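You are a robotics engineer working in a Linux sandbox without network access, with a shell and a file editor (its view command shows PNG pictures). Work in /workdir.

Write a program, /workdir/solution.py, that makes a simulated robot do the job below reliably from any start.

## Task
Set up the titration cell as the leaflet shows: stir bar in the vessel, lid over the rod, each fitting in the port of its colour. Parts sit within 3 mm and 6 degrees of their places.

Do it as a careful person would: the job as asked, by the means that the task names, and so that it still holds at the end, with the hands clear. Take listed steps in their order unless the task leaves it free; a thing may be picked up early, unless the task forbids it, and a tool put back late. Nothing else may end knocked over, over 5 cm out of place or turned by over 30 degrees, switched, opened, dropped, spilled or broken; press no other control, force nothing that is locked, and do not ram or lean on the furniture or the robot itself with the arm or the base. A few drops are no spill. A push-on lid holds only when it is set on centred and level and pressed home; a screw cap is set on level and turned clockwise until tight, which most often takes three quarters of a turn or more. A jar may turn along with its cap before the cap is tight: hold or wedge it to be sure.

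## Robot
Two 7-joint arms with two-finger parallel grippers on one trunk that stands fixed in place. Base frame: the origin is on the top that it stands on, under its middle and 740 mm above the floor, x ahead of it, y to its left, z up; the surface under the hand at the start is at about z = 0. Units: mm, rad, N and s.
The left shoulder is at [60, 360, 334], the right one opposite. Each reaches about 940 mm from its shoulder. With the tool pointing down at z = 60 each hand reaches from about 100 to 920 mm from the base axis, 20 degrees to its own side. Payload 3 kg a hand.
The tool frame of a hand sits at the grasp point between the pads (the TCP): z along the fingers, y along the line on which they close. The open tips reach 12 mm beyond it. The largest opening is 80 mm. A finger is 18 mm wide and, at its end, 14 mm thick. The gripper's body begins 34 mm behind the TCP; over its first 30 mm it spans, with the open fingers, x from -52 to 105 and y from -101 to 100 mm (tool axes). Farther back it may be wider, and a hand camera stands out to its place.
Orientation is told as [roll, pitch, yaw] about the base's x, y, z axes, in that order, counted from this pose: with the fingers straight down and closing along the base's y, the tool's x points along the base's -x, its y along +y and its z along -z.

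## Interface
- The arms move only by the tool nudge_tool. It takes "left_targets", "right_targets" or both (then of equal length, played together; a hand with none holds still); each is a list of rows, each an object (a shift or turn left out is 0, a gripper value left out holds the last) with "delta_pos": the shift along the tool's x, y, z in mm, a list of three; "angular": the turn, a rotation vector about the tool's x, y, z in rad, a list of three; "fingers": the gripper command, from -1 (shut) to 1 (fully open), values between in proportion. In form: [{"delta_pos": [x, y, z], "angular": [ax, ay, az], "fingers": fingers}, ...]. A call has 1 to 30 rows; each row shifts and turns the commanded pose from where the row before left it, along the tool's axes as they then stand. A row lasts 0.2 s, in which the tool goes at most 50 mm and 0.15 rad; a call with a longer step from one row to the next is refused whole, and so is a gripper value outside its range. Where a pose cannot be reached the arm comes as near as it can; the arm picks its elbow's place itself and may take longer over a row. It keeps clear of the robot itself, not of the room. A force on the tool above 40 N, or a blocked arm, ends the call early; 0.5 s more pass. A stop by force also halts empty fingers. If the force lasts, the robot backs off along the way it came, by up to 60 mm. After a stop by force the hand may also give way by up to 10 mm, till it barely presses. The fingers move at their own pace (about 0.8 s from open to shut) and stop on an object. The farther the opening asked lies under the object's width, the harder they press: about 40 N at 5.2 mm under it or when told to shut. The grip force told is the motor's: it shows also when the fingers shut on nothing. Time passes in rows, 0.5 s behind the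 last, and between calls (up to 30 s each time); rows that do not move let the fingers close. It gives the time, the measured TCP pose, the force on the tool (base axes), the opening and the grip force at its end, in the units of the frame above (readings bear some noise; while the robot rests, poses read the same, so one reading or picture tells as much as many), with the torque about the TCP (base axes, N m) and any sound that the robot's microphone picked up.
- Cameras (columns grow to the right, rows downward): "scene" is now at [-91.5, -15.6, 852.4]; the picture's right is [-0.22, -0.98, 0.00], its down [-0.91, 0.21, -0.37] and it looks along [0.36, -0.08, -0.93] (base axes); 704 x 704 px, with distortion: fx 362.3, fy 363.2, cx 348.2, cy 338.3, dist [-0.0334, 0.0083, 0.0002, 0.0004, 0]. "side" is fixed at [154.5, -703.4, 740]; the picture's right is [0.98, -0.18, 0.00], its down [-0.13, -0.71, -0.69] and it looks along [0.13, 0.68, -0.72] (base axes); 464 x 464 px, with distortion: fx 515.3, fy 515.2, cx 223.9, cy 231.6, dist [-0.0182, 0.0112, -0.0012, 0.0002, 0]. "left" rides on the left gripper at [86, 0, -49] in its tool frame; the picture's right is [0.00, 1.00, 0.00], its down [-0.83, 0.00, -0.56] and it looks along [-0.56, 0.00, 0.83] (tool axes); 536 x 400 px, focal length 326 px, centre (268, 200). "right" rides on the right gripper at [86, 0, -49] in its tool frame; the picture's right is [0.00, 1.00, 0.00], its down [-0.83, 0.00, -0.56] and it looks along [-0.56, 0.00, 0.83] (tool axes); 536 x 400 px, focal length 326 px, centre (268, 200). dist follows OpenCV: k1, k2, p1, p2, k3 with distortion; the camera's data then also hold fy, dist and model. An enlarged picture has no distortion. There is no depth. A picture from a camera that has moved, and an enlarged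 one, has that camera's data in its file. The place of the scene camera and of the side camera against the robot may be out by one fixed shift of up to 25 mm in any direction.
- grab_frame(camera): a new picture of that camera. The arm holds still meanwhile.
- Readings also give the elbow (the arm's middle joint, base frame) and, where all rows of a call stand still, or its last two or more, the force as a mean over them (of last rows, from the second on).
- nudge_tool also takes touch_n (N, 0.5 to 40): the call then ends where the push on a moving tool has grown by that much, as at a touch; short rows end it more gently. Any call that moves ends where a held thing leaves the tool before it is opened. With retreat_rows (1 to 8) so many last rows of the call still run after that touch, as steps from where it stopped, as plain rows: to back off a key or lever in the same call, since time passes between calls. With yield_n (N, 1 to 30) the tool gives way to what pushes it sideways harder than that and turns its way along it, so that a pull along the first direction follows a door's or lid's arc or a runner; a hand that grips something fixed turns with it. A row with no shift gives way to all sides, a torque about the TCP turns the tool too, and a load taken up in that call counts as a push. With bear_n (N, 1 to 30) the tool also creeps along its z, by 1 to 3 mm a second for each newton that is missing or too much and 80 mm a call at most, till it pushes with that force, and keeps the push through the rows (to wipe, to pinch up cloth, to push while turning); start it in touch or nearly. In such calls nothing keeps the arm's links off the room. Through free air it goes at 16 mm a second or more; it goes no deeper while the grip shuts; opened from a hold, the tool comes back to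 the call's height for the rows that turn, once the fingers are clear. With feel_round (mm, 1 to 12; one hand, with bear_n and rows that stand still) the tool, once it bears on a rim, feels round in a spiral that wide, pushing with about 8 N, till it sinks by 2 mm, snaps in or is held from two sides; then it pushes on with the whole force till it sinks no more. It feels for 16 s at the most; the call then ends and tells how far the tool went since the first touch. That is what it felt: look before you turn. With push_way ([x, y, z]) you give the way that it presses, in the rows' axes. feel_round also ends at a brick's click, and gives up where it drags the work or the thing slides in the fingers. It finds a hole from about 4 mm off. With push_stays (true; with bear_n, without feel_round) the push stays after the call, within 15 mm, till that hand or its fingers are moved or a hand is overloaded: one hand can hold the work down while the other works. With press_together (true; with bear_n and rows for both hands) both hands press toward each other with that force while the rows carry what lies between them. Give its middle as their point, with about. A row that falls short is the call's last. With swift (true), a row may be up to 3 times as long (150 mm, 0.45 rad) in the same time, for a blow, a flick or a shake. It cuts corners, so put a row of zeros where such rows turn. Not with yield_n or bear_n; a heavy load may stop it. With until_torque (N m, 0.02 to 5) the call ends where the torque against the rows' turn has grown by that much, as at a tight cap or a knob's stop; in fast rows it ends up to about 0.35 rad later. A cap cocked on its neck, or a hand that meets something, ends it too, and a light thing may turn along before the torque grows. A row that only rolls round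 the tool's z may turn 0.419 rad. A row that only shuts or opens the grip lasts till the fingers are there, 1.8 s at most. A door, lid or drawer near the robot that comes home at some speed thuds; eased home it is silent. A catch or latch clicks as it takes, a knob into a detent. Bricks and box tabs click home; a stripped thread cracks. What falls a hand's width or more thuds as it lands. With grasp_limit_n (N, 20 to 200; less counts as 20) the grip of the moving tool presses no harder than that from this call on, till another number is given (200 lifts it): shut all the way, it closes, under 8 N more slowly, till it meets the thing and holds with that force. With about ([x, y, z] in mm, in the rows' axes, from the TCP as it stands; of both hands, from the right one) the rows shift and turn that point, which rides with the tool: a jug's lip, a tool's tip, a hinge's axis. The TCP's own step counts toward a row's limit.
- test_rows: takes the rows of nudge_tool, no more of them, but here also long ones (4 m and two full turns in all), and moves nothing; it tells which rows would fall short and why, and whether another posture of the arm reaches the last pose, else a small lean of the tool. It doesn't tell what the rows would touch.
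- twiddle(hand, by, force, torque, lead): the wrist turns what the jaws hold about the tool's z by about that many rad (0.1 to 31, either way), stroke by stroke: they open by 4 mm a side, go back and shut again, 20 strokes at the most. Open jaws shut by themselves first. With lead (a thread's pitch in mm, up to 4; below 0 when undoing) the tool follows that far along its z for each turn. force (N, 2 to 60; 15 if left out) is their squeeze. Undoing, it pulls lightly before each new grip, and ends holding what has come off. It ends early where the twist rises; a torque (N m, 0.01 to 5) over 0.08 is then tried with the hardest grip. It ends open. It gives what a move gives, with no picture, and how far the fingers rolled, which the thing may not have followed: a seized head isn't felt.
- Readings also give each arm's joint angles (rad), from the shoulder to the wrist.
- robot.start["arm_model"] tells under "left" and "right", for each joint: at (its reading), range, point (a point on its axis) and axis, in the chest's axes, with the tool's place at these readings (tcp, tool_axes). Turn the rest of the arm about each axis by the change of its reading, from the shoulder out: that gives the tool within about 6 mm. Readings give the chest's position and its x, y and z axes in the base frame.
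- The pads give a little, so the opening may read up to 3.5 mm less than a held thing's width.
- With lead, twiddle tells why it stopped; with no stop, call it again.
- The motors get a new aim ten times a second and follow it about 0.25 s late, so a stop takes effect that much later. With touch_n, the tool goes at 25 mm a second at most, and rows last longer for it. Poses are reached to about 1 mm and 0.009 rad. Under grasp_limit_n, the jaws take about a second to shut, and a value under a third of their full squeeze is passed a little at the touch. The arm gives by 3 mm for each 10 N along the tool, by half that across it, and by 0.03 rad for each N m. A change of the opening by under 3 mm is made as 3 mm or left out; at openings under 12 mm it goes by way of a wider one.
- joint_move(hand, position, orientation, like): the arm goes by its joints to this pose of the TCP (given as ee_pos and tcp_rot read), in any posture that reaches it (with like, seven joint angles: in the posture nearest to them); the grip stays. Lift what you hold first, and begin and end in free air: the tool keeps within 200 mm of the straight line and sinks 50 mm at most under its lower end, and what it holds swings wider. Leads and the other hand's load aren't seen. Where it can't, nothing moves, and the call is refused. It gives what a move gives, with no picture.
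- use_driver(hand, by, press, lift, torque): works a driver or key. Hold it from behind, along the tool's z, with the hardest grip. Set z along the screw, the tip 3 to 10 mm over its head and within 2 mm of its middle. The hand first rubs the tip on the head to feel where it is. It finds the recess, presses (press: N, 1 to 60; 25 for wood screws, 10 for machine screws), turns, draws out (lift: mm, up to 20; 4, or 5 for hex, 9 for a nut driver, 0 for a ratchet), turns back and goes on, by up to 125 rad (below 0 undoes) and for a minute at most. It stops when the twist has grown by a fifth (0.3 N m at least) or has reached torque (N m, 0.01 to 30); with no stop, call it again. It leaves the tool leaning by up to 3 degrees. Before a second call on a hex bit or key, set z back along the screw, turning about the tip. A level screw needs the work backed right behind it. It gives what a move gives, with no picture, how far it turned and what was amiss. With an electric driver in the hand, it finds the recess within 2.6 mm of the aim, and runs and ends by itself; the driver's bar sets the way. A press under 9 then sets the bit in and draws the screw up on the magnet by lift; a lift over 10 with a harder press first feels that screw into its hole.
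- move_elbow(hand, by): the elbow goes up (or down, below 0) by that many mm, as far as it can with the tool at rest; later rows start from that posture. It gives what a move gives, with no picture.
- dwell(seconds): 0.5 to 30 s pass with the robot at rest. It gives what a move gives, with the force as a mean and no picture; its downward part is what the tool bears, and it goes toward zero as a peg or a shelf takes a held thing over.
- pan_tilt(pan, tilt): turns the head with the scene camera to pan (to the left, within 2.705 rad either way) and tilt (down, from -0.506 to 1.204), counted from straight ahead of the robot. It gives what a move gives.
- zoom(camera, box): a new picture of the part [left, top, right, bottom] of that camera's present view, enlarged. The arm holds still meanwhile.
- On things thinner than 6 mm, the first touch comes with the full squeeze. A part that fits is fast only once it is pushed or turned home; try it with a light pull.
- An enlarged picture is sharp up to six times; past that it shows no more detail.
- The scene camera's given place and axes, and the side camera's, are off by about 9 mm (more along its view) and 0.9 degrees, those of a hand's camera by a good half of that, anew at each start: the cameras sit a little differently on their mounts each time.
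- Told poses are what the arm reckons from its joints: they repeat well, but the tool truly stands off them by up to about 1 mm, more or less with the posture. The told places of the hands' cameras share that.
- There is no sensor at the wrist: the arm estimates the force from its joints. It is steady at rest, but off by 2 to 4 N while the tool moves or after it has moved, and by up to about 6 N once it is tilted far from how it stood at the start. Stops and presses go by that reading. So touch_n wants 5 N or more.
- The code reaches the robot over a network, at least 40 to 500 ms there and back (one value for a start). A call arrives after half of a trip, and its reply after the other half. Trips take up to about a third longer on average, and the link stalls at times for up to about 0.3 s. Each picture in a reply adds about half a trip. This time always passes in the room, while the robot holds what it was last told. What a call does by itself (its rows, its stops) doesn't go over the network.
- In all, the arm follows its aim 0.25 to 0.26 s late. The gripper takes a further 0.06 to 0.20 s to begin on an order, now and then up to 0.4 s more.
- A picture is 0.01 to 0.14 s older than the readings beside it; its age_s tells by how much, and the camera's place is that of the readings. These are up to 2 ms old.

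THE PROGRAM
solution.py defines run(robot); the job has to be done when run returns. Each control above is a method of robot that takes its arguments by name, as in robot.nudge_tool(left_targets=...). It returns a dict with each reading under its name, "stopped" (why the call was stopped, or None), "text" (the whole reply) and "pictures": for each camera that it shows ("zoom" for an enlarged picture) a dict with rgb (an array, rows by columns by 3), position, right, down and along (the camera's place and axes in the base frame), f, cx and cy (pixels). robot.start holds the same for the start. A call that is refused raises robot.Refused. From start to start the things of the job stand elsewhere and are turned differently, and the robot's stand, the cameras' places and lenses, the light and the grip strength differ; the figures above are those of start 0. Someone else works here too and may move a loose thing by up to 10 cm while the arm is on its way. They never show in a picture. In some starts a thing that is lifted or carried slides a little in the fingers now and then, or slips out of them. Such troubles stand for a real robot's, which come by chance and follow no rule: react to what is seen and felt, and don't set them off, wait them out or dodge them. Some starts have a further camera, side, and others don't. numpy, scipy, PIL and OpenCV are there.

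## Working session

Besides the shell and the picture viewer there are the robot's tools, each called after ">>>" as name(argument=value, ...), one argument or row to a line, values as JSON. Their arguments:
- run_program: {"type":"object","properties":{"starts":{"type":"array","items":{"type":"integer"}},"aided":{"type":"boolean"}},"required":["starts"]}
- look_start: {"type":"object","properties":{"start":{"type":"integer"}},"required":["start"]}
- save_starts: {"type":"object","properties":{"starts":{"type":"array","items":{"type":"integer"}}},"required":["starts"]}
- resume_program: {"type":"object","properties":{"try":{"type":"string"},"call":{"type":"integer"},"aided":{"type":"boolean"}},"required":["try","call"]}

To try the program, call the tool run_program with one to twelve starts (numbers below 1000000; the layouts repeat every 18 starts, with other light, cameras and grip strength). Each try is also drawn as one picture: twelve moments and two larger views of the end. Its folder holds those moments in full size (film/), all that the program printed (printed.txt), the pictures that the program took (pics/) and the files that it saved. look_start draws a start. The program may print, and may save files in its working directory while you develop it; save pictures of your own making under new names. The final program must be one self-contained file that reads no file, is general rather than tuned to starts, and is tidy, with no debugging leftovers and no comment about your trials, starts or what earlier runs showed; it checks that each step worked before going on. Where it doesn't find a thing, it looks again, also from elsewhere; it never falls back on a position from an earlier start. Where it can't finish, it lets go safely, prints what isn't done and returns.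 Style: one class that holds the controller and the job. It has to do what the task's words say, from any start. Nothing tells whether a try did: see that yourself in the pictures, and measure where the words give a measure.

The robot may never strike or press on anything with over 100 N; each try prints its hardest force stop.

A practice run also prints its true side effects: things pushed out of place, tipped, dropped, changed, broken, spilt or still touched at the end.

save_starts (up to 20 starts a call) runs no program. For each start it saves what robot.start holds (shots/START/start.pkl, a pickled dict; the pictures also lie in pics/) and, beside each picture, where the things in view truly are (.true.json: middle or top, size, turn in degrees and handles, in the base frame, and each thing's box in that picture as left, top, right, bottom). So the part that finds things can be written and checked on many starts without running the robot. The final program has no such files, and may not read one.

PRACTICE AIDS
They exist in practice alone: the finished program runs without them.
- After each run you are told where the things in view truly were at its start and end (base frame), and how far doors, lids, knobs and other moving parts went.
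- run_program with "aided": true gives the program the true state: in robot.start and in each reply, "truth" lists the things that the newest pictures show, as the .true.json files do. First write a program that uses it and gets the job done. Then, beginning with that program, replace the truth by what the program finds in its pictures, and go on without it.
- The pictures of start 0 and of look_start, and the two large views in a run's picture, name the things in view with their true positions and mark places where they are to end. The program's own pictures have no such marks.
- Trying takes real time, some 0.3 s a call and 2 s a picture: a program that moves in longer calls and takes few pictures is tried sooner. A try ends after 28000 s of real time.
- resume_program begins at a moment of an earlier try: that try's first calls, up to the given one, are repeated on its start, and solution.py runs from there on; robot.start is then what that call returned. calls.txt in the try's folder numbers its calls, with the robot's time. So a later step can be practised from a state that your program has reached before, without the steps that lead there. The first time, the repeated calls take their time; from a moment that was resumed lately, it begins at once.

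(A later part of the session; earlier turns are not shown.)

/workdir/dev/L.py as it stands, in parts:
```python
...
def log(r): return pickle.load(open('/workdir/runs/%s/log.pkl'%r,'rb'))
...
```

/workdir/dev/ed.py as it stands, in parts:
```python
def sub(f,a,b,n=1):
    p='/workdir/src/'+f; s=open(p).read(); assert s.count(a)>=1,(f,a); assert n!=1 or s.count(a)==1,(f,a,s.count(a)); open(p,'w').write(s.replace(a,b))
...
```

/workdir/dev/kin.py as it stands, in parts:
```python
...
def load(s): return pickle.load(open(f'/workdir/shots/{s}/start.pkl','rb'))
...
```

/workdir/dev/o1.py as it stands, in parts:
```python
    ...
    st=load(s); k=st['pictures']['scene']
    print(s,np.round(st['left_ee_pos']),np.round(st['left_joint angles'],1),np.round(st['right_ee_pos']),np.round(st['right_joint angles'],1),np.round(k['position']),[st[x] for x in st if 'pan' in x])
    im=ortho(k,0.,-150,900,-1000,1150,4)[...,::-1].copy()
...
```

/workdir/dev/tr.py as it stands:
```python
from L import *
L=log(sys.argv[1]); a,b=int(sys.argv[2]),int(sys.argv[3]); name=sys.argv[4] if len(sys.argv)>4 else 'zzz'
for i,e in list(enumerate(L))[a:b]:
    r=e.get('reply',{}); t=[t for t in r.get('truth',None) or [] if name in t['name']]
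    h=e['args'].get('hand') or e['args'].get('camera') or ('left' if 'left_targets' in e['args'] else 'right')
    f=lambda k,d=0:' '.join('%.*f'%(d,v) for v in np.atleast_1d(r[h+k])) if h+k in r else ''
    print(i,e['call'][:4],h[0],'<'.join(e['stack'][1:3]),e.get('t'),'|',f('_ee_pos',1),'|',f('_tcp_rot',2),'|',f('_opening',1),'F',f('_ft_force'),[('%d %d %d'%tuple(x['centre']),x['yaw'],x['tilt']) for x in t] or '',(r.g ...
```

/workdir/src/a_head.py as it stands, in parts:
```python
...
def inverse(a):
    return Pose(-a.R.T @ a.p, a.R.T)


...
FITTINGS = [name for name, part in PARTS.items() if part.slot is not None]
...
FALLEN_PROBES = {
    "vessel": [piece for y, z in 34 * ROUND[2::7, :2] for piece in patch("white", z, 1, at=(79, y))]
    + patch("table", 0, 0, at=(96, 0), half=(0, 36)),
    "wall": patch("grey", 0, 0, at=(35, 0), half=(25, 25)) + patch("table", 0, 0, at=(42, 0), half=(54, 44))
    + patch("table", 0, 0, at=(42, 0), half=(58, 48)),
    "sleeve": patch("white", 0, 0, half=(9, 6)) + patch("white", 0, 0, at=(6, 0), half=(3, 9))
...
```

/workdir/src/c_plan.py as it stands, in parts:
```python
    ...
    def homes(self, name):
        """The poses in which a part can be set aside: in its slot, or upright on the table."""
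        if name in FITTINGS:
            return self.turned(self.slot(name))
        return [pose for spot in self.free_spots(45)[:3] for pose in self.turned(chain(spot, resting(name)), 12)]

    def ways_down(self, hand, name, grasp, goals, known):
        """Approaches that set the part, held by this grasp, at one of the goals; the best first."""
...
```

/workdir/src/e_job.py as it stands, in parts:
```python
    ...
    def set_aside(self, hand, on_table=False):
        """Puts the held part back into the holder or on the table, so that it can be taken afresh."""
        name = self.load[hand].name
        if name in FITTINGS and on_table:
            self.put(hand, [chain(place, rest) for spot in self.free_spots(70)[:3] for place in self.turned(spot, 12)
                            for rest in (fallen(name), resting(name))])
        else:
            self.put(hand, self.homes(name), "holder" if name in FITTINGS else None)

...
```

```bash
cd /workdir/dev; cat ../runs/032_start168/printed.txt | cut -c1-200 | tail -40; python3 tr.py 032_start168 100 199 | cut -c1-180 | tail -110
```

```text
vess:FAIL
The cell is set up.
t 476.9 calls 199 pics 40 cpu 285
100 grab l close_in<put 256.0 |  |  |  F     
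101 nudg l close_in<put 258.5 | 373.7 -32.9 67.7 | 0.00 0.25 2.88 | 70.6 F -1 -4 1    
102 grab l close_in<put 258.5 |  |  |  F     
103 nudg l close_in<put 259.8 | 373.7 -33.0 68.2 | 0.00 0.25 2.88 | 70.6 F -1 -4 1    
104 nudg l lower<lower 262.7 | 373.3 -33.6 40.1 | 0.00 0.26 2.88 | 70.6 F -1 -2 1  stopped in row 10 (left hand): the force on the tool changed by as muc  
105 nudg l put<fetch 263.9 | 373.6 -33.3 40.0 | 0.01 0.25 2.88 | 79.9 F -1 -2 1    
106 nudg l put<fetch 265.9 | 374.4 -32.8 100.3 | 0.00 0.25 2.88 | 79.9 F -0 -3 -1    
107 grab l put<fetch 265.9 |  |  |  F     
108 nudg l put<fetch 267.8 | 374.3 -32.8 100.0 | 0.00 0.25 2.88 | 0.0 F 0 -3 -1    
109 nudg l withdraw<put 270.4 | 373.9 -32.7 221.5 | 0.00 0.25 2.88 | 0.0 F -0 -3 2    
110 nudg l take<fetch 280.6 | 373.8 -32.8 221.2 | 0.00 0.25 2.88 | 79.9 F -0 -3 2    
111 join l reach<come_above 282.4 | 373.3 -32.7 221.3 | -0.00 0.29 2.88 | 79.9 F -1 -2 2    
112 grab l close_in<take 282.4 |  |  |  F     
113 nudg l close_in<take 284.6 | 375.7 -33.9 101.6 | 0.00 0.30 2.89 | 79.9 F -0 -3 0    
114 grab l close_in<take 284.6 |  |  |  F     
115 nudg l close_in<take 286.0 | 375.5 -33.8 101.7 | 0.00 0.30 2.89 | 79.9 F -0 -3 0    
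116 nudg l take<fetch 289.2 | 375.0 -34.2 40.6 | 0.00 0.30 2.89 | 79.9 F -0 -4 -0    
117 nudg l take<fetch 290.8 | 374.8 -34.2 40.6 | 0.00 0.30 2.89 | 70.6 F -0 -4 -1    
118 nudg l withdraw<take 294.1 | 374.5 -33.4 221.2 | 0.00 0.30 2.89 | 70.6 F -0 -3 -2    
119 grab l take<fetch 294.1 |  |  |  F     
120 join l reach<look_at 297.4 | 540.1 188.1 490.4 | 0.07 0.15 -1.53 | 70.6 F -2 -2 -3    
121 join l reach<look_at 299.7 | 338.0 360.5 743.3 | 0.00 0.21 -0.00 | 70.6 F -1 -3 -2    
122 join r reach<look_at 302.3 | 465.3 -105.6 517.3 | -0.02 0.23 0.52 | 79.9 F 1 0 -1    
123 join r reach<look_at 304.1 | 283.1 96.6 241.8 | -0.00 0.25 1.05 | 79.9 F 1 1 0    
124 grab r look_at<search 304.1 |  |  |  F     
125 join r reach<come_above 307.1 | 464.8 -106.5 516.7 | -0.02 0.23 0.51 | 79.9 F 0 1 -0    
126 join r reach<come_above 309.0 | 337.4 -359.7 742.6 | -0.00 0.21 0.00 | 79.9 F 1 0 -1    
127 join l reach<come_above 323.1 | 533.4 186.7 502.7 | 0.06 0.14 -1.50 | 70.6 F 1 -3 -1    
128 join l reach<come_above 325.4 | 392.6 -26.7 236.5 | 0.01 0.28 3.00 | 70.6 F -1 -3 -2    
129 join l reach<come_above 327.5 | 295.9 -45.0 341.1 | -0.66 0.67 1.86 | 70.6 F 2 -5 1    
130 join l reach<come_above None |  |  |  F    it found no way there; nothing moved 
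131 nudg l <genexpr><travel 329.1 | 283.4 -40.0 340.0 | -0.85 0.60 1.63 | 70.6 F 1 -4 2    
132 nudg l <genexpr><travel 330.4 | 273.8 -31.6 328.6 | -1.02 0.47 1.45 | 70.6 F 1 -4 0    
133 nudg l <genexpr><travel 331.8 | 268.8 -19.5 309.3 | -1.14 0.29 1.32 | 70.6 F 1 -3 1    
134 nudg l <genexpr><travel 333.1 | 270.4 -0.8 284.4 | -1.20 0.08 1.24 | 70.6 F 0 -4 2    
135 nudg l <genexpr><travel 334.4 | 278.5 25.4 253.8 | -1.22 -0.14 1.18 | 70.6 F 0 -3 2    
136 nudg l <genexpr><travel 335.8 | 290.3 61.5 222.4 | -1.20 -0.39 1.14 | 70.6 F 0 -6 2    
137 join l reach<come_above 338.3 | 272.4 69.5 179.7 | -0.67 -1.22 0.23 | 70.6 F 0 -5 2    
138 join l reach<come_above None |  |  |  F    it found no way there; nothing moved 
139 nudg l <genexpr><travel 339.4 | 276.5 80.8 178.2 | -0.57 -1.23 0.15 | 70.6 F -2 -4 1    
140 nudg l <genexpr><travel 340.4 | 281.0 91.0 176.8 | -0.49 -1.25 0.07 | 70.6 F -0 -6 3    
141 nudg l <genexpr><travel 341.3 | 285.9 101.8 175.7 | -0.37 -1.26 -0.03 | 70.6 F -2 -4 3    
142 nudg l <genexpr><travel 342.2 | 289.4 112.4 174.3 | -0.24 -1.27 -0.14 | 70.6 F 0 -4 1    
143 nudg l <genexpr><travel 343.2 | 294.9 123.5 174.1 | -0.13 -1.27 -0.24 | 70.6 F -0 -4 1    
144 nudg l <genexpr><travel 344.1 | 295.2 126.1 173.9 | -0.09 -1.27 -0.27 | 70.6 F 0 -3 2    
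145 join l reach<look_at None |  |  |  F    it found no way there; nothing moved 
146 nudg l <genexpr><travel 366.2 | 291.4 112.5 180.3 | -0.62 -1.20 0.28 | 70.6 F 1 -5 1    
147 nudg l <genexpr><travel 367.3 | 288.2 99.4 186.6 | -0.93 -1.07 0.62 | 70.6 F 0 -4 1    
148 nudg l <genexpr><travel 368.4 | 286.2 87.6 195.0 | -1.08 -0.91 0.81 | 70.6 F 1 -4 2    
149 nudg l <genexpr><travel 369.6 | 285.9 77.1 204.4 | -1.16 -0.74 0.94 | 70.6 F -0 -6 2    
150 nudg l <genexpr><travel 370.7 | 286.9 68.7 213.6 | -1.20 -0.56 1.05 | 70.6 F -0 -4 3    
151 nudg l <genexpr><travel 371.9 | 290.5 61.5 223.0 | -1.20 -0.39 1.13 | 70.6 F -0 -3 1    
152 join l reach<look_at None |  |  |  F    it found no way there; nothing moved 
153 nudg l <genexpr><travel 373.4 | 277.5 25.3 254.4 | -1.22 -0.14 1.18 | 70.6 F 0 -4 1    
154 nudg l <genexpr><travel 374.7 | 270.2 -0.4 284.6 | -1.20 0.09 1.24 | 70.6 F 2 -4 2    
155 nudg l <genexpr><travel 376.3 | 268.6 -19.3 309.6 | -1.13 0.29 1.31 | 70.6 F -1 -4 1    
156 nudg l <genexpr><travel 377.6 | 273.3 -31.4 329.2 | -1.02 0.47 1.45 | 70.6 F 0 -4 -0    
157 nudg l <genexpr><travel 379.1 | 282.8 -39.7 339.5 | -0.85 0.60 1.63 | 70.6 F 0 -4 0    
158 nudg l <genexpr><travel 380.5 | 296.3 -44.1 342.1 | -0.65 0.67 1.86 | 70.6 F -0 -4 1    
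159 join l reach<look_at None |  |  |  F    it found no way there; nothing moved 
160 nudg l <genexpr><travel 382.0 | 311.9 -46.9 335.1 | -0.44 0.68 2.10 | 70.6 F -1 -4 2    
161 nudg l <genexpr><travel 383.2 | 328.3 -47.4 322.9 | -0.26 0.63 2.34 | 70.6 F -1 -3 2    
162 nudg l <genexpr><travel 384.3 | 336.1 -44.8 312.2 | -0.18 0.60 2.44 | 70.6 F -1 -4 0    
163 join l reach<look_at None |  |  |  F    it found no way there; nothing moved 
164 nudg l <genexpr><travel 416.1 | 301.8 -59.9 288.5 | 0.18 0.51 2.75 | 70.6 F 0 -3 2    
165 nudg l <genexpr><travel 417.6 | 276.4 -79.5 282.6 | 0.46 0.35 3.01 | 70.6 F 1 -4 2    
166 nudg l <genexpr><travel 419.2 | 265.4 -97.4 286.4 | 0.65 0.14 -3.05 | 70.6 F -2 -5 1    
167 nudg l <genexpr><travel 420.8 | 270.7 -109.1 292.7 | 0.76 -0.09 -2.85 | 70.6 F -0 -6 1    
168 nudg l <genexpr><travel 422.3 | 289.1 -109.5 291.2 | 0.78 -0.32 -2.63 | 70.6 F -1 -5 2    
169 nudg l <genexpr><travel 423.8 | 312.0 -96.7 273.7 | 0.69 -0.52 -2.36 | 70.6 F -2 -6 1    
170 join l reach<look_at None |  |  |  F    it found no way there; nothing moved 
171 nudg l <genexpr><travel 425.6 | 409.6 -81.0 287.2 | 0.68 -0.39 -2.10 | 70.6 F -1 -4 2    
172 nudg l <genexpr><travel 427.4 | 495.5 -46.1 315.2 | 0.68 -0.29 -1.83 | 70.6 F -0 -6 1    
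173 nudg l <genexpr><travel 429.1 | 563.4 2.8 353.8 | 0.69 -0.22 -1.57 | 70.6 F -0 -3 -1    
174 nudg l <genexpr><travel 430.6 | 609.0 61.7 399.7 | 0.69 -0.18 -1.30 | 70.6 F 0 -3 -1    
175 nudg l <genexpr><travel 432.1 | 631.8 122.6 450.4 | 0.66 -0.16 -1.04 | 70.6 F 0 -3 -1    
176 nudg l <genexpr><travel 433.6 | 632.1 180.3 499.6 | 0.61 -0.15 -0.80 | 70.6 F -0 -2 -1    
177 join l reach<look_at None |  |  |  F    it found no way there; nothing moved 
178 nudg l <genexpr><travel 435.2 | 613.5 230.7 546.5 | 0.53 -0.14 -0.58 | 70.6 F 0 -3 -2    
179 nudg l <genexpr><travel 436.5 | 578.4 272.9 591.2 | 0.43 -0.10 -0.39 | 70.6 F -0 -1 -2    
180 nudg l <genexpr><travel 437.9 | 531.8 305.1 633.2 | 0.32 -0.04 -0.23 | 70.6 F 0 -1 -1    
181 nudg l <genexpr><travel 439.2 | 474.0 328.2 673.1 | 0.21 0.03 -0.11 | 70.6 F 2 -0 -2    
182 nudg l <genexpr><travel 440.7 | 409.9 346.1 710.2 | 0.10 0.12 -0.04 | 70.6 F 1 -2 -2    
183 nudg l <genexpr><travel 442.3 | 338.3 359.9 744.0 | -0.00 0.20 -0.00 | 70.6 F 1 -3 -2    
184 join r reach<look_at 445.1 | 475.4 -118.7 517.9 | -0.04 0.23 0.73 | 79.9 F 2 0 -0    
185 join r reach<look_at 446.9 | 303.6 91.7 241.5 | -0.00 0.25 1.57 | 79.9 F 0 1 -0    
186 grab r look_at<search 446.9 |  |  |  F     
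187 join r reach<come_above 450.0 | 474.9 -118.0 516.4 | -0.04 0.23 0.73 | 79.9 F 1 2 2    
188 join r reach<come_above 452.1 | 338.1 -359.9 742.9 | 0.00 0.21 0.00 | 79.9 F 2 0 -3    
189 join l reach<come_above 462.8 | 492.1 34.2 415.2 | 0.33 0.67 -1.72 | 70.6 F 1 -0 -0    
190 join l reach<come_above 465.9 | 295.8 -45.0 341.3 | -0.66 0.67 1.85 | 70.6 F -0 -5 1    
191 join l reach<come_above 468.9 | 275.6 -31.3 312.7 | -1.14 0.12 1.06 | 70.6 F 0 -6 2    
192 join l reach<come_above None |  |  |  F    it found no way there; nothing moved 
193 nudg l <genexpr><travel 470.5 | 263.3 -17.2 282.6 | -1.16 -0.13 0.96 | 70.6 F -0 -5 5    
194 nudg l <genexpr><travel 471.8 | 258.3 2.2 253.8 | -1.15 -0.39 0.89 | 70.6 F 1 -6 2    
195 nudg l <genexpr><travel 473.1 | 260.7 27.6 226.0 | -1.11 -0.65 0.79 | 70.6 F 1 -7 4    
196 nudg l <genexpr><travel 474.5 | 270.1 58.7 202.8 | -1.00 -0.91 0.65 | 70.6 F -1 -6 2    
197 nudg l <genexpr><travel 475.8 | 282.8 95.2 185.3 | -0.71 -1.14 0.35 | 70.6 F 0 -6 2    
198 nudg l <genexpr><travel 476.9 | 289.0 110.9 180.2 | -0.50 -1.21 0.14 | 70.6 F 0 -5 1    
```

```bash
cd /workdir/dev; cat L.py | head -40; ls ../runs/032_start168 | head; grep -n "" ../runs/032_start168/calls.txt | sed -n '140,150p' | cut -c1-400
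```

```text
import sys,time,pickle,glob,os; sys.path.insert(0,'/workdir/dev')
_f=['src/a_head.py','src/b_motion.py','src/c_plan.py']+(['src/d_see.py'] if os.path.exists('/workdir/src/d_see.py') else [])+['src/e_job.py','dev/tw.py']
exec(compile(''.join(open('/workdir/'+f).read() for f in _f),'sol','exec'))
from mont import mont
np.set_printoptions(precision=2,suppress=True,linewidth=200)
def unplain(x):
    if isinstance(x,tuple) and len(x)==3 and isinstance(x[0],str) and x[0]=='NT': return globals()[x[1]](*[unplain(v) for v in x[2]])
    if isinstance(x,dict): return {k:unplain(v) for k,v in x.items()}
    if isinstance(x,list): return [unplain(v) for v in x]
    return x
def log(r): return pickle.load(open('/workdir/runs/%s/log.pkl'%r,'rb'))
def rgb(e): return cv2.imdecode(e['pic']['png'],1)
class Rb: pass
def cell(e):
    st=unplain(e['state']); r=Rb(); r.start=st['reading']; c=TitrationCell(r); vars(c).update(st); return c
def sheet(L,idx,out='a',cols=3,w=536,h=400):
    ims=[]
    for i in idx:
        im=rgb(L[i])[...,::-1].copy(); cv2.putText(im,'%d %s'%(i,'<'.join(L[i]['stack'][1:4])),(5,18),0,.5,(0,255,255),1); ims.append(im)
    mont(ims,cols,'/workdir/v/%s.png'%out,w,h)
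def pics(L): return [i for i,e in enumerate(L) if 'pic' in e]
calls.txt
film
film.png
log.pkl
pics
printed.txt
rig.txt
solution.py
140:140 341.3 s nudge_tool
141:141 342.2 s nudge_tool
142:142 343.2 s nudge_tool
143:143 344.1 s nudge_tool
144:144 366.2 s nudge_tool
145:145 367.3 s nudge_tool
146:146 368.4 s nudge_tool
147:147 369.6 s nudge_tool
148:148 370.7 s nudge_tool
149:149 371.9 s nudge_tool
150:150 373.4 s nudge_tool
```

```bash
cd /workdir/dev; cat fall4.py; cat build.py; cat log.py
```

```text
import sys
class DEV(DEV):
    """test rig: lays the vessel and two fittings on the table and pretends once that no grasp is possible"""
    def centre_bar(s): pass
    def fetch(s, name):
        hand = super().fetch(name)
        if hand and name in s.todo:
            s.todo.remove(name); rng = s.rig; grasp = inverse(s.load[hand].pose)
            spots = s.free_spots(70)[:4]
            goals = [g for p in spots for k in range(8) for g in s.turned(Pose(p.p + (75 if name == 'vessel' else PARTS[name].depth + 25) * UP, rz(k * .78) @ ry(.95 if name == 'vessel' else .5)), 4)]
            way = s.ways_down(hand, name, grasp, goals, {})[0]
            s.come_above(way); s.slide(hand, way.pose, 15, touch_n=8)
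            s.set_fingers(hand, 80); s.load[hand] = None
            s.withdraw(way)
            raise Setback('LET GO')
        return hand
    def plan(s, name):
        if name in s.block and name not in s.todo:
            s.block.remove(name); return None
        r = super().plan(name)
        if r and lies(s.whereabouts(name)): print('plan', 'R' if r.spot and lies(r.spot) else 'H' if r.spot else 'S', '%.2f' % (np.pi / 2 - np.arccos(-r.grasp.R[2, 2])), 'z%.0f c%.0f w%.0f' % (r.grasp.p[2], r.cost, r.opening))
        return r
    def shove(s, name):
        a = s.whereabouts(name); super().shove(name); b = s.whereabouts(name)
        print('shoved', name, 'lies' * int(lies(a)), a.p.round(), '>', b.p.round(), 'lies' * int(lies(b)), 'refused', len(s.refused), len(s.robot.log))
    def assemble(s):
        s.rig = np.random.default_rng(0); s.todo = ['vessel', 'stopper', 'temperature probe']; s.block = s.todo + ['lid', 'stir bar']
        real = sys.stdout; sys.stdout = open('rig.txt', 'w'); res = []
        try:
            s.survey()
            for name in list(PARTS)[:6]:
                for attempt in range(12):
                    if attempt % 4 == 0: s.refused.clear()
                    try: s.install(name, attempt % 2 == 0)
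                    except Setback as e: print(f"{name}: {e}", len(s.robot.log))
                    if name in s.done or s.missed.count(name) > 0: break
                res.append('%s:%s' % (name[:4], attempt + 1 if name in s.done else 'FAIL'))
                if name not in s.done: break
        finally:
            sys.stdout.close(); sys.stdout = real; print(*res); s.done = list(PARTS); s.park = lambda: None
import sys
mode=sys.argv[1]
R=lambda *f:''.join(open('/workdir/'+x).read() for x in f)
core=('src/a_head.py','src/b_motion.py','src/c_plan.py')
if mode=='aided': s=R(*core,'src/e_job.py','dev/tw.py','dev/aided.py','dev/log.py')
if mode=='dev': s=R(*core,'src/d_see.py','src/e_job.py','dev/tw.py','dev/watch.py','dev/log.py')
if mode=='x': s=R(*core,'src/d_see.py','src/e_job.py','dev/tw.py','dev/watch.py',sys.argv[2],'dev/log.py')
if mode=='final': s=R(*core,'src/d_see.py','src/e_job.py')+'\n\ndef run(robot):\n    TitrationCell(robot).run()\n'
open('/workdir/solution.py','w').write(s); compile(s,'s','exec'); print(len(s.splitlines()),'lines')

import pickle, time, traceback, copy
np.set_printoptions(precision=2, suppress=True, linewidth=200)
class Tap:
    """dev: logs every call"""
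    def __init__(s, robot):
        s.r = robot; s.start = robot.start; s.Refused = robot.Refused; s.log = []; s.cell = None; s.truth = robot.start.get('truth'); s.t = 0
    def __getattr__(s, n):
        f = getattr(s.r, n)
        def g(**k):
            import sys
            fr = sys._getframe(1); st = []
            while fr and len(st) < 8: st.append(fr.f_code.co_name); fr = fr.f_back
            e = dict(call=n, args=k, stack=st, cpu=time.process_time()); s.log.append(e)
            try: r = f(**k)
            except s.Refused as x: e['refused'] = str(x); raise
            e['reply'] = {a: b for a, b in r.items() if a != 'pictures'}
            s.t = r.get('t', s.t); e['t'] = s.t
            if r.get('truth') is not None: s.truth = r['truth']
            if r.get('pictures'):
                p = dict(next(iter(r['pictures'].values()))); p['png'] = cv2.imencode('.png', p.pop('rgb'))[1]; e['pic'] = p
                c = s.cell
                e['state'] = plain({a: b for a, b in vars(c).items() if a in ('aim','load','mount','walls','leaflets','at','offset','vouched','refused','loose','done','lean','handled')})
                e['state']['reading'] = {a: b for a, b in c.reading.items() if a not in ('pictures', 'arm_model')}
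            return r
        return g
def plain(x):
    if isinstance(x, tuple) and hasattr(x, '_fields'): return ('NT', type(x).__name__, [plain(v) for v in x])
    if isinstance(x, dict): return {k: plain(v) for k, v in x.items()}
    if isinstance(x, (list, tuple)): return [plain(v) for v in x]
    return copy.deepcopy(x)
def run(robot):
    tap = Tap(robot); cell = tap.cell = DEV(tap)
    try: cell.run()
    except Exception: traceback.print_exc(); print(traceback.format_exc()[-1500:])
    pickle.dump(tap.log, open('log.pkl', 'wb'))
    print('t', tap.t, 'calls', len(tap.log), 'pics', sum('pic' in e for e in tap.log), 'cpu %.0f' % time.process_time())
```

```bash
cd /workdir/dev; cat ../runs/032_start168/rig.txt; cat > af1.py <<'E'
from L import *
L=log('032_start168')
for i in (130,138,144,145,159,192,198):
    e=L[i]; print(i,e.get('refused') or e['reply']['text'][:420].replace('\n',' | '))
    if 'like' in e['args']: print('   like',np.array(e['args']['like']))
    if 'reply' in e: print('   q',np.array(e['reply']['left_joint angles']))
for i in (129,137,191): print(i,np.array(L[i]['args']['like']),np.array(L[i]['reply']['left_joint angles']))
E
OMP_NUM_THREADS=1 python3 af1.py
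```

```text
vessel: LET GO 68
search vessel call 74
shoved vessel  [458. 354.   0.] > [416. 280.  35.] lies refused 0 88
vessel: no arm could take the vessel 88
plan R 0.25 z70 c31 w80
plan S 0.30 z70 c28 w80
search stand call 120
vessel: the left arm was stopped on its way 145
vessel: the left arm cannot set the vessel down 145
search stand call 145
vessel: the left arm was stopped on its way 199
vessel: the left arm cannot set the vessel down 199
vessel: the left arm cannot set the vessel down 199
vessel: the left arm cannot set the vessel down 199
vessel: the left arm cannot set the vessel down 199
vessel: the left arm cannot set the vessel down 199
vessel: the left arm cannot set the vessel down 199
130 it found no way there; nothing moved
   like [ 0.04 -0.87  1.24  2.9  -1.97  0.27 -2.07]
138 it found no way there; nothing moved
   like [-0.06 -1.15  1.71  2.96 -2.52  0.24 -2.22]
144 t: 344.1 | left_ee_pos: [295.2, 126.1, 173.9] | left_tcp_rot: [-0.087, -1.272, -0.27] | left_ft_force: [0.2, -3.3, 2.4] | left_torque: [0.21, 0.46, 0.34] | left_opening: 70.6 | left_grasp_force: 29.4 | left_joint angles: [-0.056, -1.136, 1.693, 2.951, -2.482, 0.246, -2.248] | left_elbow: [-225.9, 262.0, 458.1] | left hand out of reach, approached as far as the arm can: row 1 (row 1: the arm would meet the robot's body; short by 9.0 mm
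   q [-0.06 -1.14  1.69  2.95 -2.48  0.25 -2.25]
145 it found no way there; nothing moved
   like [ 0.04 -0.87  1.24  2.9  -1.97  0.27 -2.07]
159 it found no way there; nothing moved
   like [ 1.4  -0.06 -0.52  2.46 -0.4   0.55 -2.09]
192 it found no way there; nothing moved
   like [-0.06 -1.15  1.72  2.96 -2.54  0.25 -2.19]
198 t: 476.9 | left_ee_pos: [289.0, 110.9, 180.2] | left_tcp_rot: [-0.504, -1.211, 0.145] | left_ft_force: [0.0, -5.2, 0.8] | left_torque: [0.21, 0.33, 0.52] | left_opening: 70.6 | left_grasp_force: 29.2 | left_joint angles: [-0.026, -1.026, 1.569, 2.958, -2.423, 0.286, -2.304] | left_elbow: [-208.1, 269.7, 498.0] | left hand out of reach, approached as far as the arm can: row 2 (row 2: the arm would meet the robot's body; short by 12.0 m
   q [-0.03 -1.03  1.57  2.96 -2.42  0.29 -2.3 ]
129 [ 0.72 -0.46  0.36  2.68 -1.18  0.41 -2.08] [ 0.73 -0.46  0.35  2.68 -1.19  0.42 -2.08]
137 [-0.01 -1.08  1.64  2.89 -2.38  0.28 -2.25] [-0.01 -1.07  1.64  2.89 -2.38  0.29 -2.26]
191 [ 0.16 -0.69  0.92  2.66 -2.2   0.09 -1.74] [ 0.16 -0.7   0.92  2.66 -2.19  0.1  -1.75]
```

```bash
cd /workdir/dev; cat > af2.py <<'E'
from ed import *
sub('e_job.py' if False else '/workdir/src/e_job.py','''        name = self.load[hand].name
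        if name in FITTINGS and on_table:
''','''        name, grasp = self.load[hand].name, inverse(self.load[hand].pose)
        if name in FALLEN_PROBES and (on_table or not self.ways_down(hand, name, grasp, self.homes(name), {})):
''')
E
cat ed.py; cat ../runs/032_start165/rig.txt ../runs/032_start167/rig.txt ../runs/032_start166/rig.txt
```

```text
def sub(f,a,b,n=1):
    p='/workdir/src/'+f; s=open(p).read(); assert s.count(a)>=1,(f,a); assert n!=1 or s.count(a)==1,(f,a,s.count(a)); open(p,'w').write(s.replace(a,b))
def between(f,a,b,new):
    p='/workdir/src/'+f; s=open(p).read(); i=s.index(a); j=s.index(b,i); open(p,'w').write(s[:i]+new+s[j:])
vessel: LET GO 64
search vessel call 72
shoved vessel  [415. 239.   0.] > [290.  77.   0.]  refused 0 76
vessel: no arm could take the vessel 76
search stir bar call 106
shoved stir bar  [195. 211.   5.] > [247. 207.   5.]  refused 0 109
stir bar: no arm could take the stir bar 109
bar 0.9 -0 true 1.2 0
search lid call 140
shoved lid  [191. 419.   0.] > [200. 481.   0.]  refused 0 142
lid: no arm could take the lid 142
stopper: LET GO 220
search stopper call 220
shoved stopper  [172.   2.  98.] > [405. 144.   7.] lies refused 0 239
stopper: no arm could take the stopper 239
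plan H 0.30 z25 c10 w26
search holder call 249
temperature probe: LET GO 304
search temperature probe call 304
shoved temperature probe  [176. -78.  98.] > [337. 287.   7.] lies refused 0 324
temperature probe: no arm could take the temperature probe 324
plan H 0.60 z32 c15 w26
search holder call 334
vessel: LET GO 66
search vessel call 75
shoved vessel  [381. 206.   0.] > [257.  46.  35.] lies refused 0 91
vessel: no arm could take the vessel 91
plan R -0.25 z14 c57 w80
plan H 0.60 z72 c16 w80
search vessel call 142
vessel: the vessel is not where it was 146
vessel: the vessel slipped out of the fingers 157
search stir bar call 185
shoved stir bar  [308. 193.   5.] > [362. 201.   5.]  refused 0 187
stir bar: no arm could take the stir bar 187
bar 0.4 1 true 0.8 1
search lid call 221
shoved lid  [169. 185.   0.] > [182. 127.   0.]  refused 0 228
lid: no arm could take the lid 228
stopper: LET GO 293
search stopper call 293
shoved stopper  [167. -92.  98.] > [369. 270.   8.] lies refused 0 319
stopper: no arm could take the stopper 319
plan H 0.30 z25 c6 w26
slid stopper True [-4.4 -0.   1.4] [0. 0. 0.] call 338
temperature probe: LET GO 387
search temperature probe call 387
shoved temperature probe  [ 157. -170.   98.] > [426. 173.   7.] lies refused 0 408
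temperature probe: no arm could take the temperature probe 408
plan H 0.30 z30 c11 w26
slid temperature probe False [4.2 0.2 7.2] [  0. -28.  -0.] call 418
search holder call 418
vessel: the vessel slipped out of the fingers 64
vessel: LET GO 79
search vessel call 79
shoved vessel  [169. 514.   0.] > [341.  55.   0.]  refused 0 93
vessel: no arm could take the vessel 93
search stir bar call 121
shoved stir bar  [158. 675.   5.] > [172. 632.   5.]  refused 0 123
stir bar: no arm could take the stir bar 123
bar 1.1 2 true 1.4 0
search lid call 175
shoved lid  [314. 504.   0.] > [254. 509.   0.]  refused 0 177
lid: no arm could take the lid 177
stopper: LET GO 242
search stopper call 242
shoved stopper  [236. 287.  98.] > [459.  56.   7.] lies refused 0 262
stopper: no arm could take the stopper 262
plan H 0.30 z25 c13 w26
search holder call 272
temperature probe: LET GO 331
search temperature probe call 331
shoved temperature probe  [234. 207.  98.] > [397.  73.   7.] lies refused 0 349
temperature probe: no arm could take the temperature probe 349
plan R 0.00 z27 c18 w29
plan S 0.30 z30 c6 w26
slid temperature probe True [-12.7  -0.    3.9] [0. 0. 0.] call 380
lower temperature probe 8 False call 394
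temperature probe: the temperature probe does not go down into its place 395
search temperature probe call 412
temperature probe: the temperature probe is not where it was 430
search temperature probe call 430
shoved temperature probe lies [259. 154.  16.] > [259. 154.  16.] lies refused 1 436
temperature probe: no arm could take the temperature probe 436
search temperature probe call 436
shoved temperature probe lies [259. 154.  16.] > [259. 154.  16.] lies refused 1 442
temperature probe: no arm could take the temperature probe 442
search temperature probe call 442
shoved temperature probe lies [259. 154.  16.] > [260. 153.  16.] lies refused 1 448
temperature probe: no arm could take the temperature probe 448
search temperature probe call 448
shoved temperature probe lies [260. 153.  16.] > [259. 154.  16.] lies refused 0 454
temperature probe: no arm could take the temperature probe 454
search temperature probe call 454
shoved temperature probe lies [259. 154.  16.] > [259. 154.  16.] lies refused 0 460
temperature probe: no arm could take the temperature probe 460
search temperature probe call 460
shoved temperature probe lies [259. 154.  16.] > [259. 154.  16.] lies refused 0 466
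temperature probe: no arm could take the temperature probe 466
search temperature probe call 466
shoved temperature probe lies [259. 154.  16.] > [259. 153.  16.] lies refused 0 472
temperature probe: no arm could take the temperature probe 472
```

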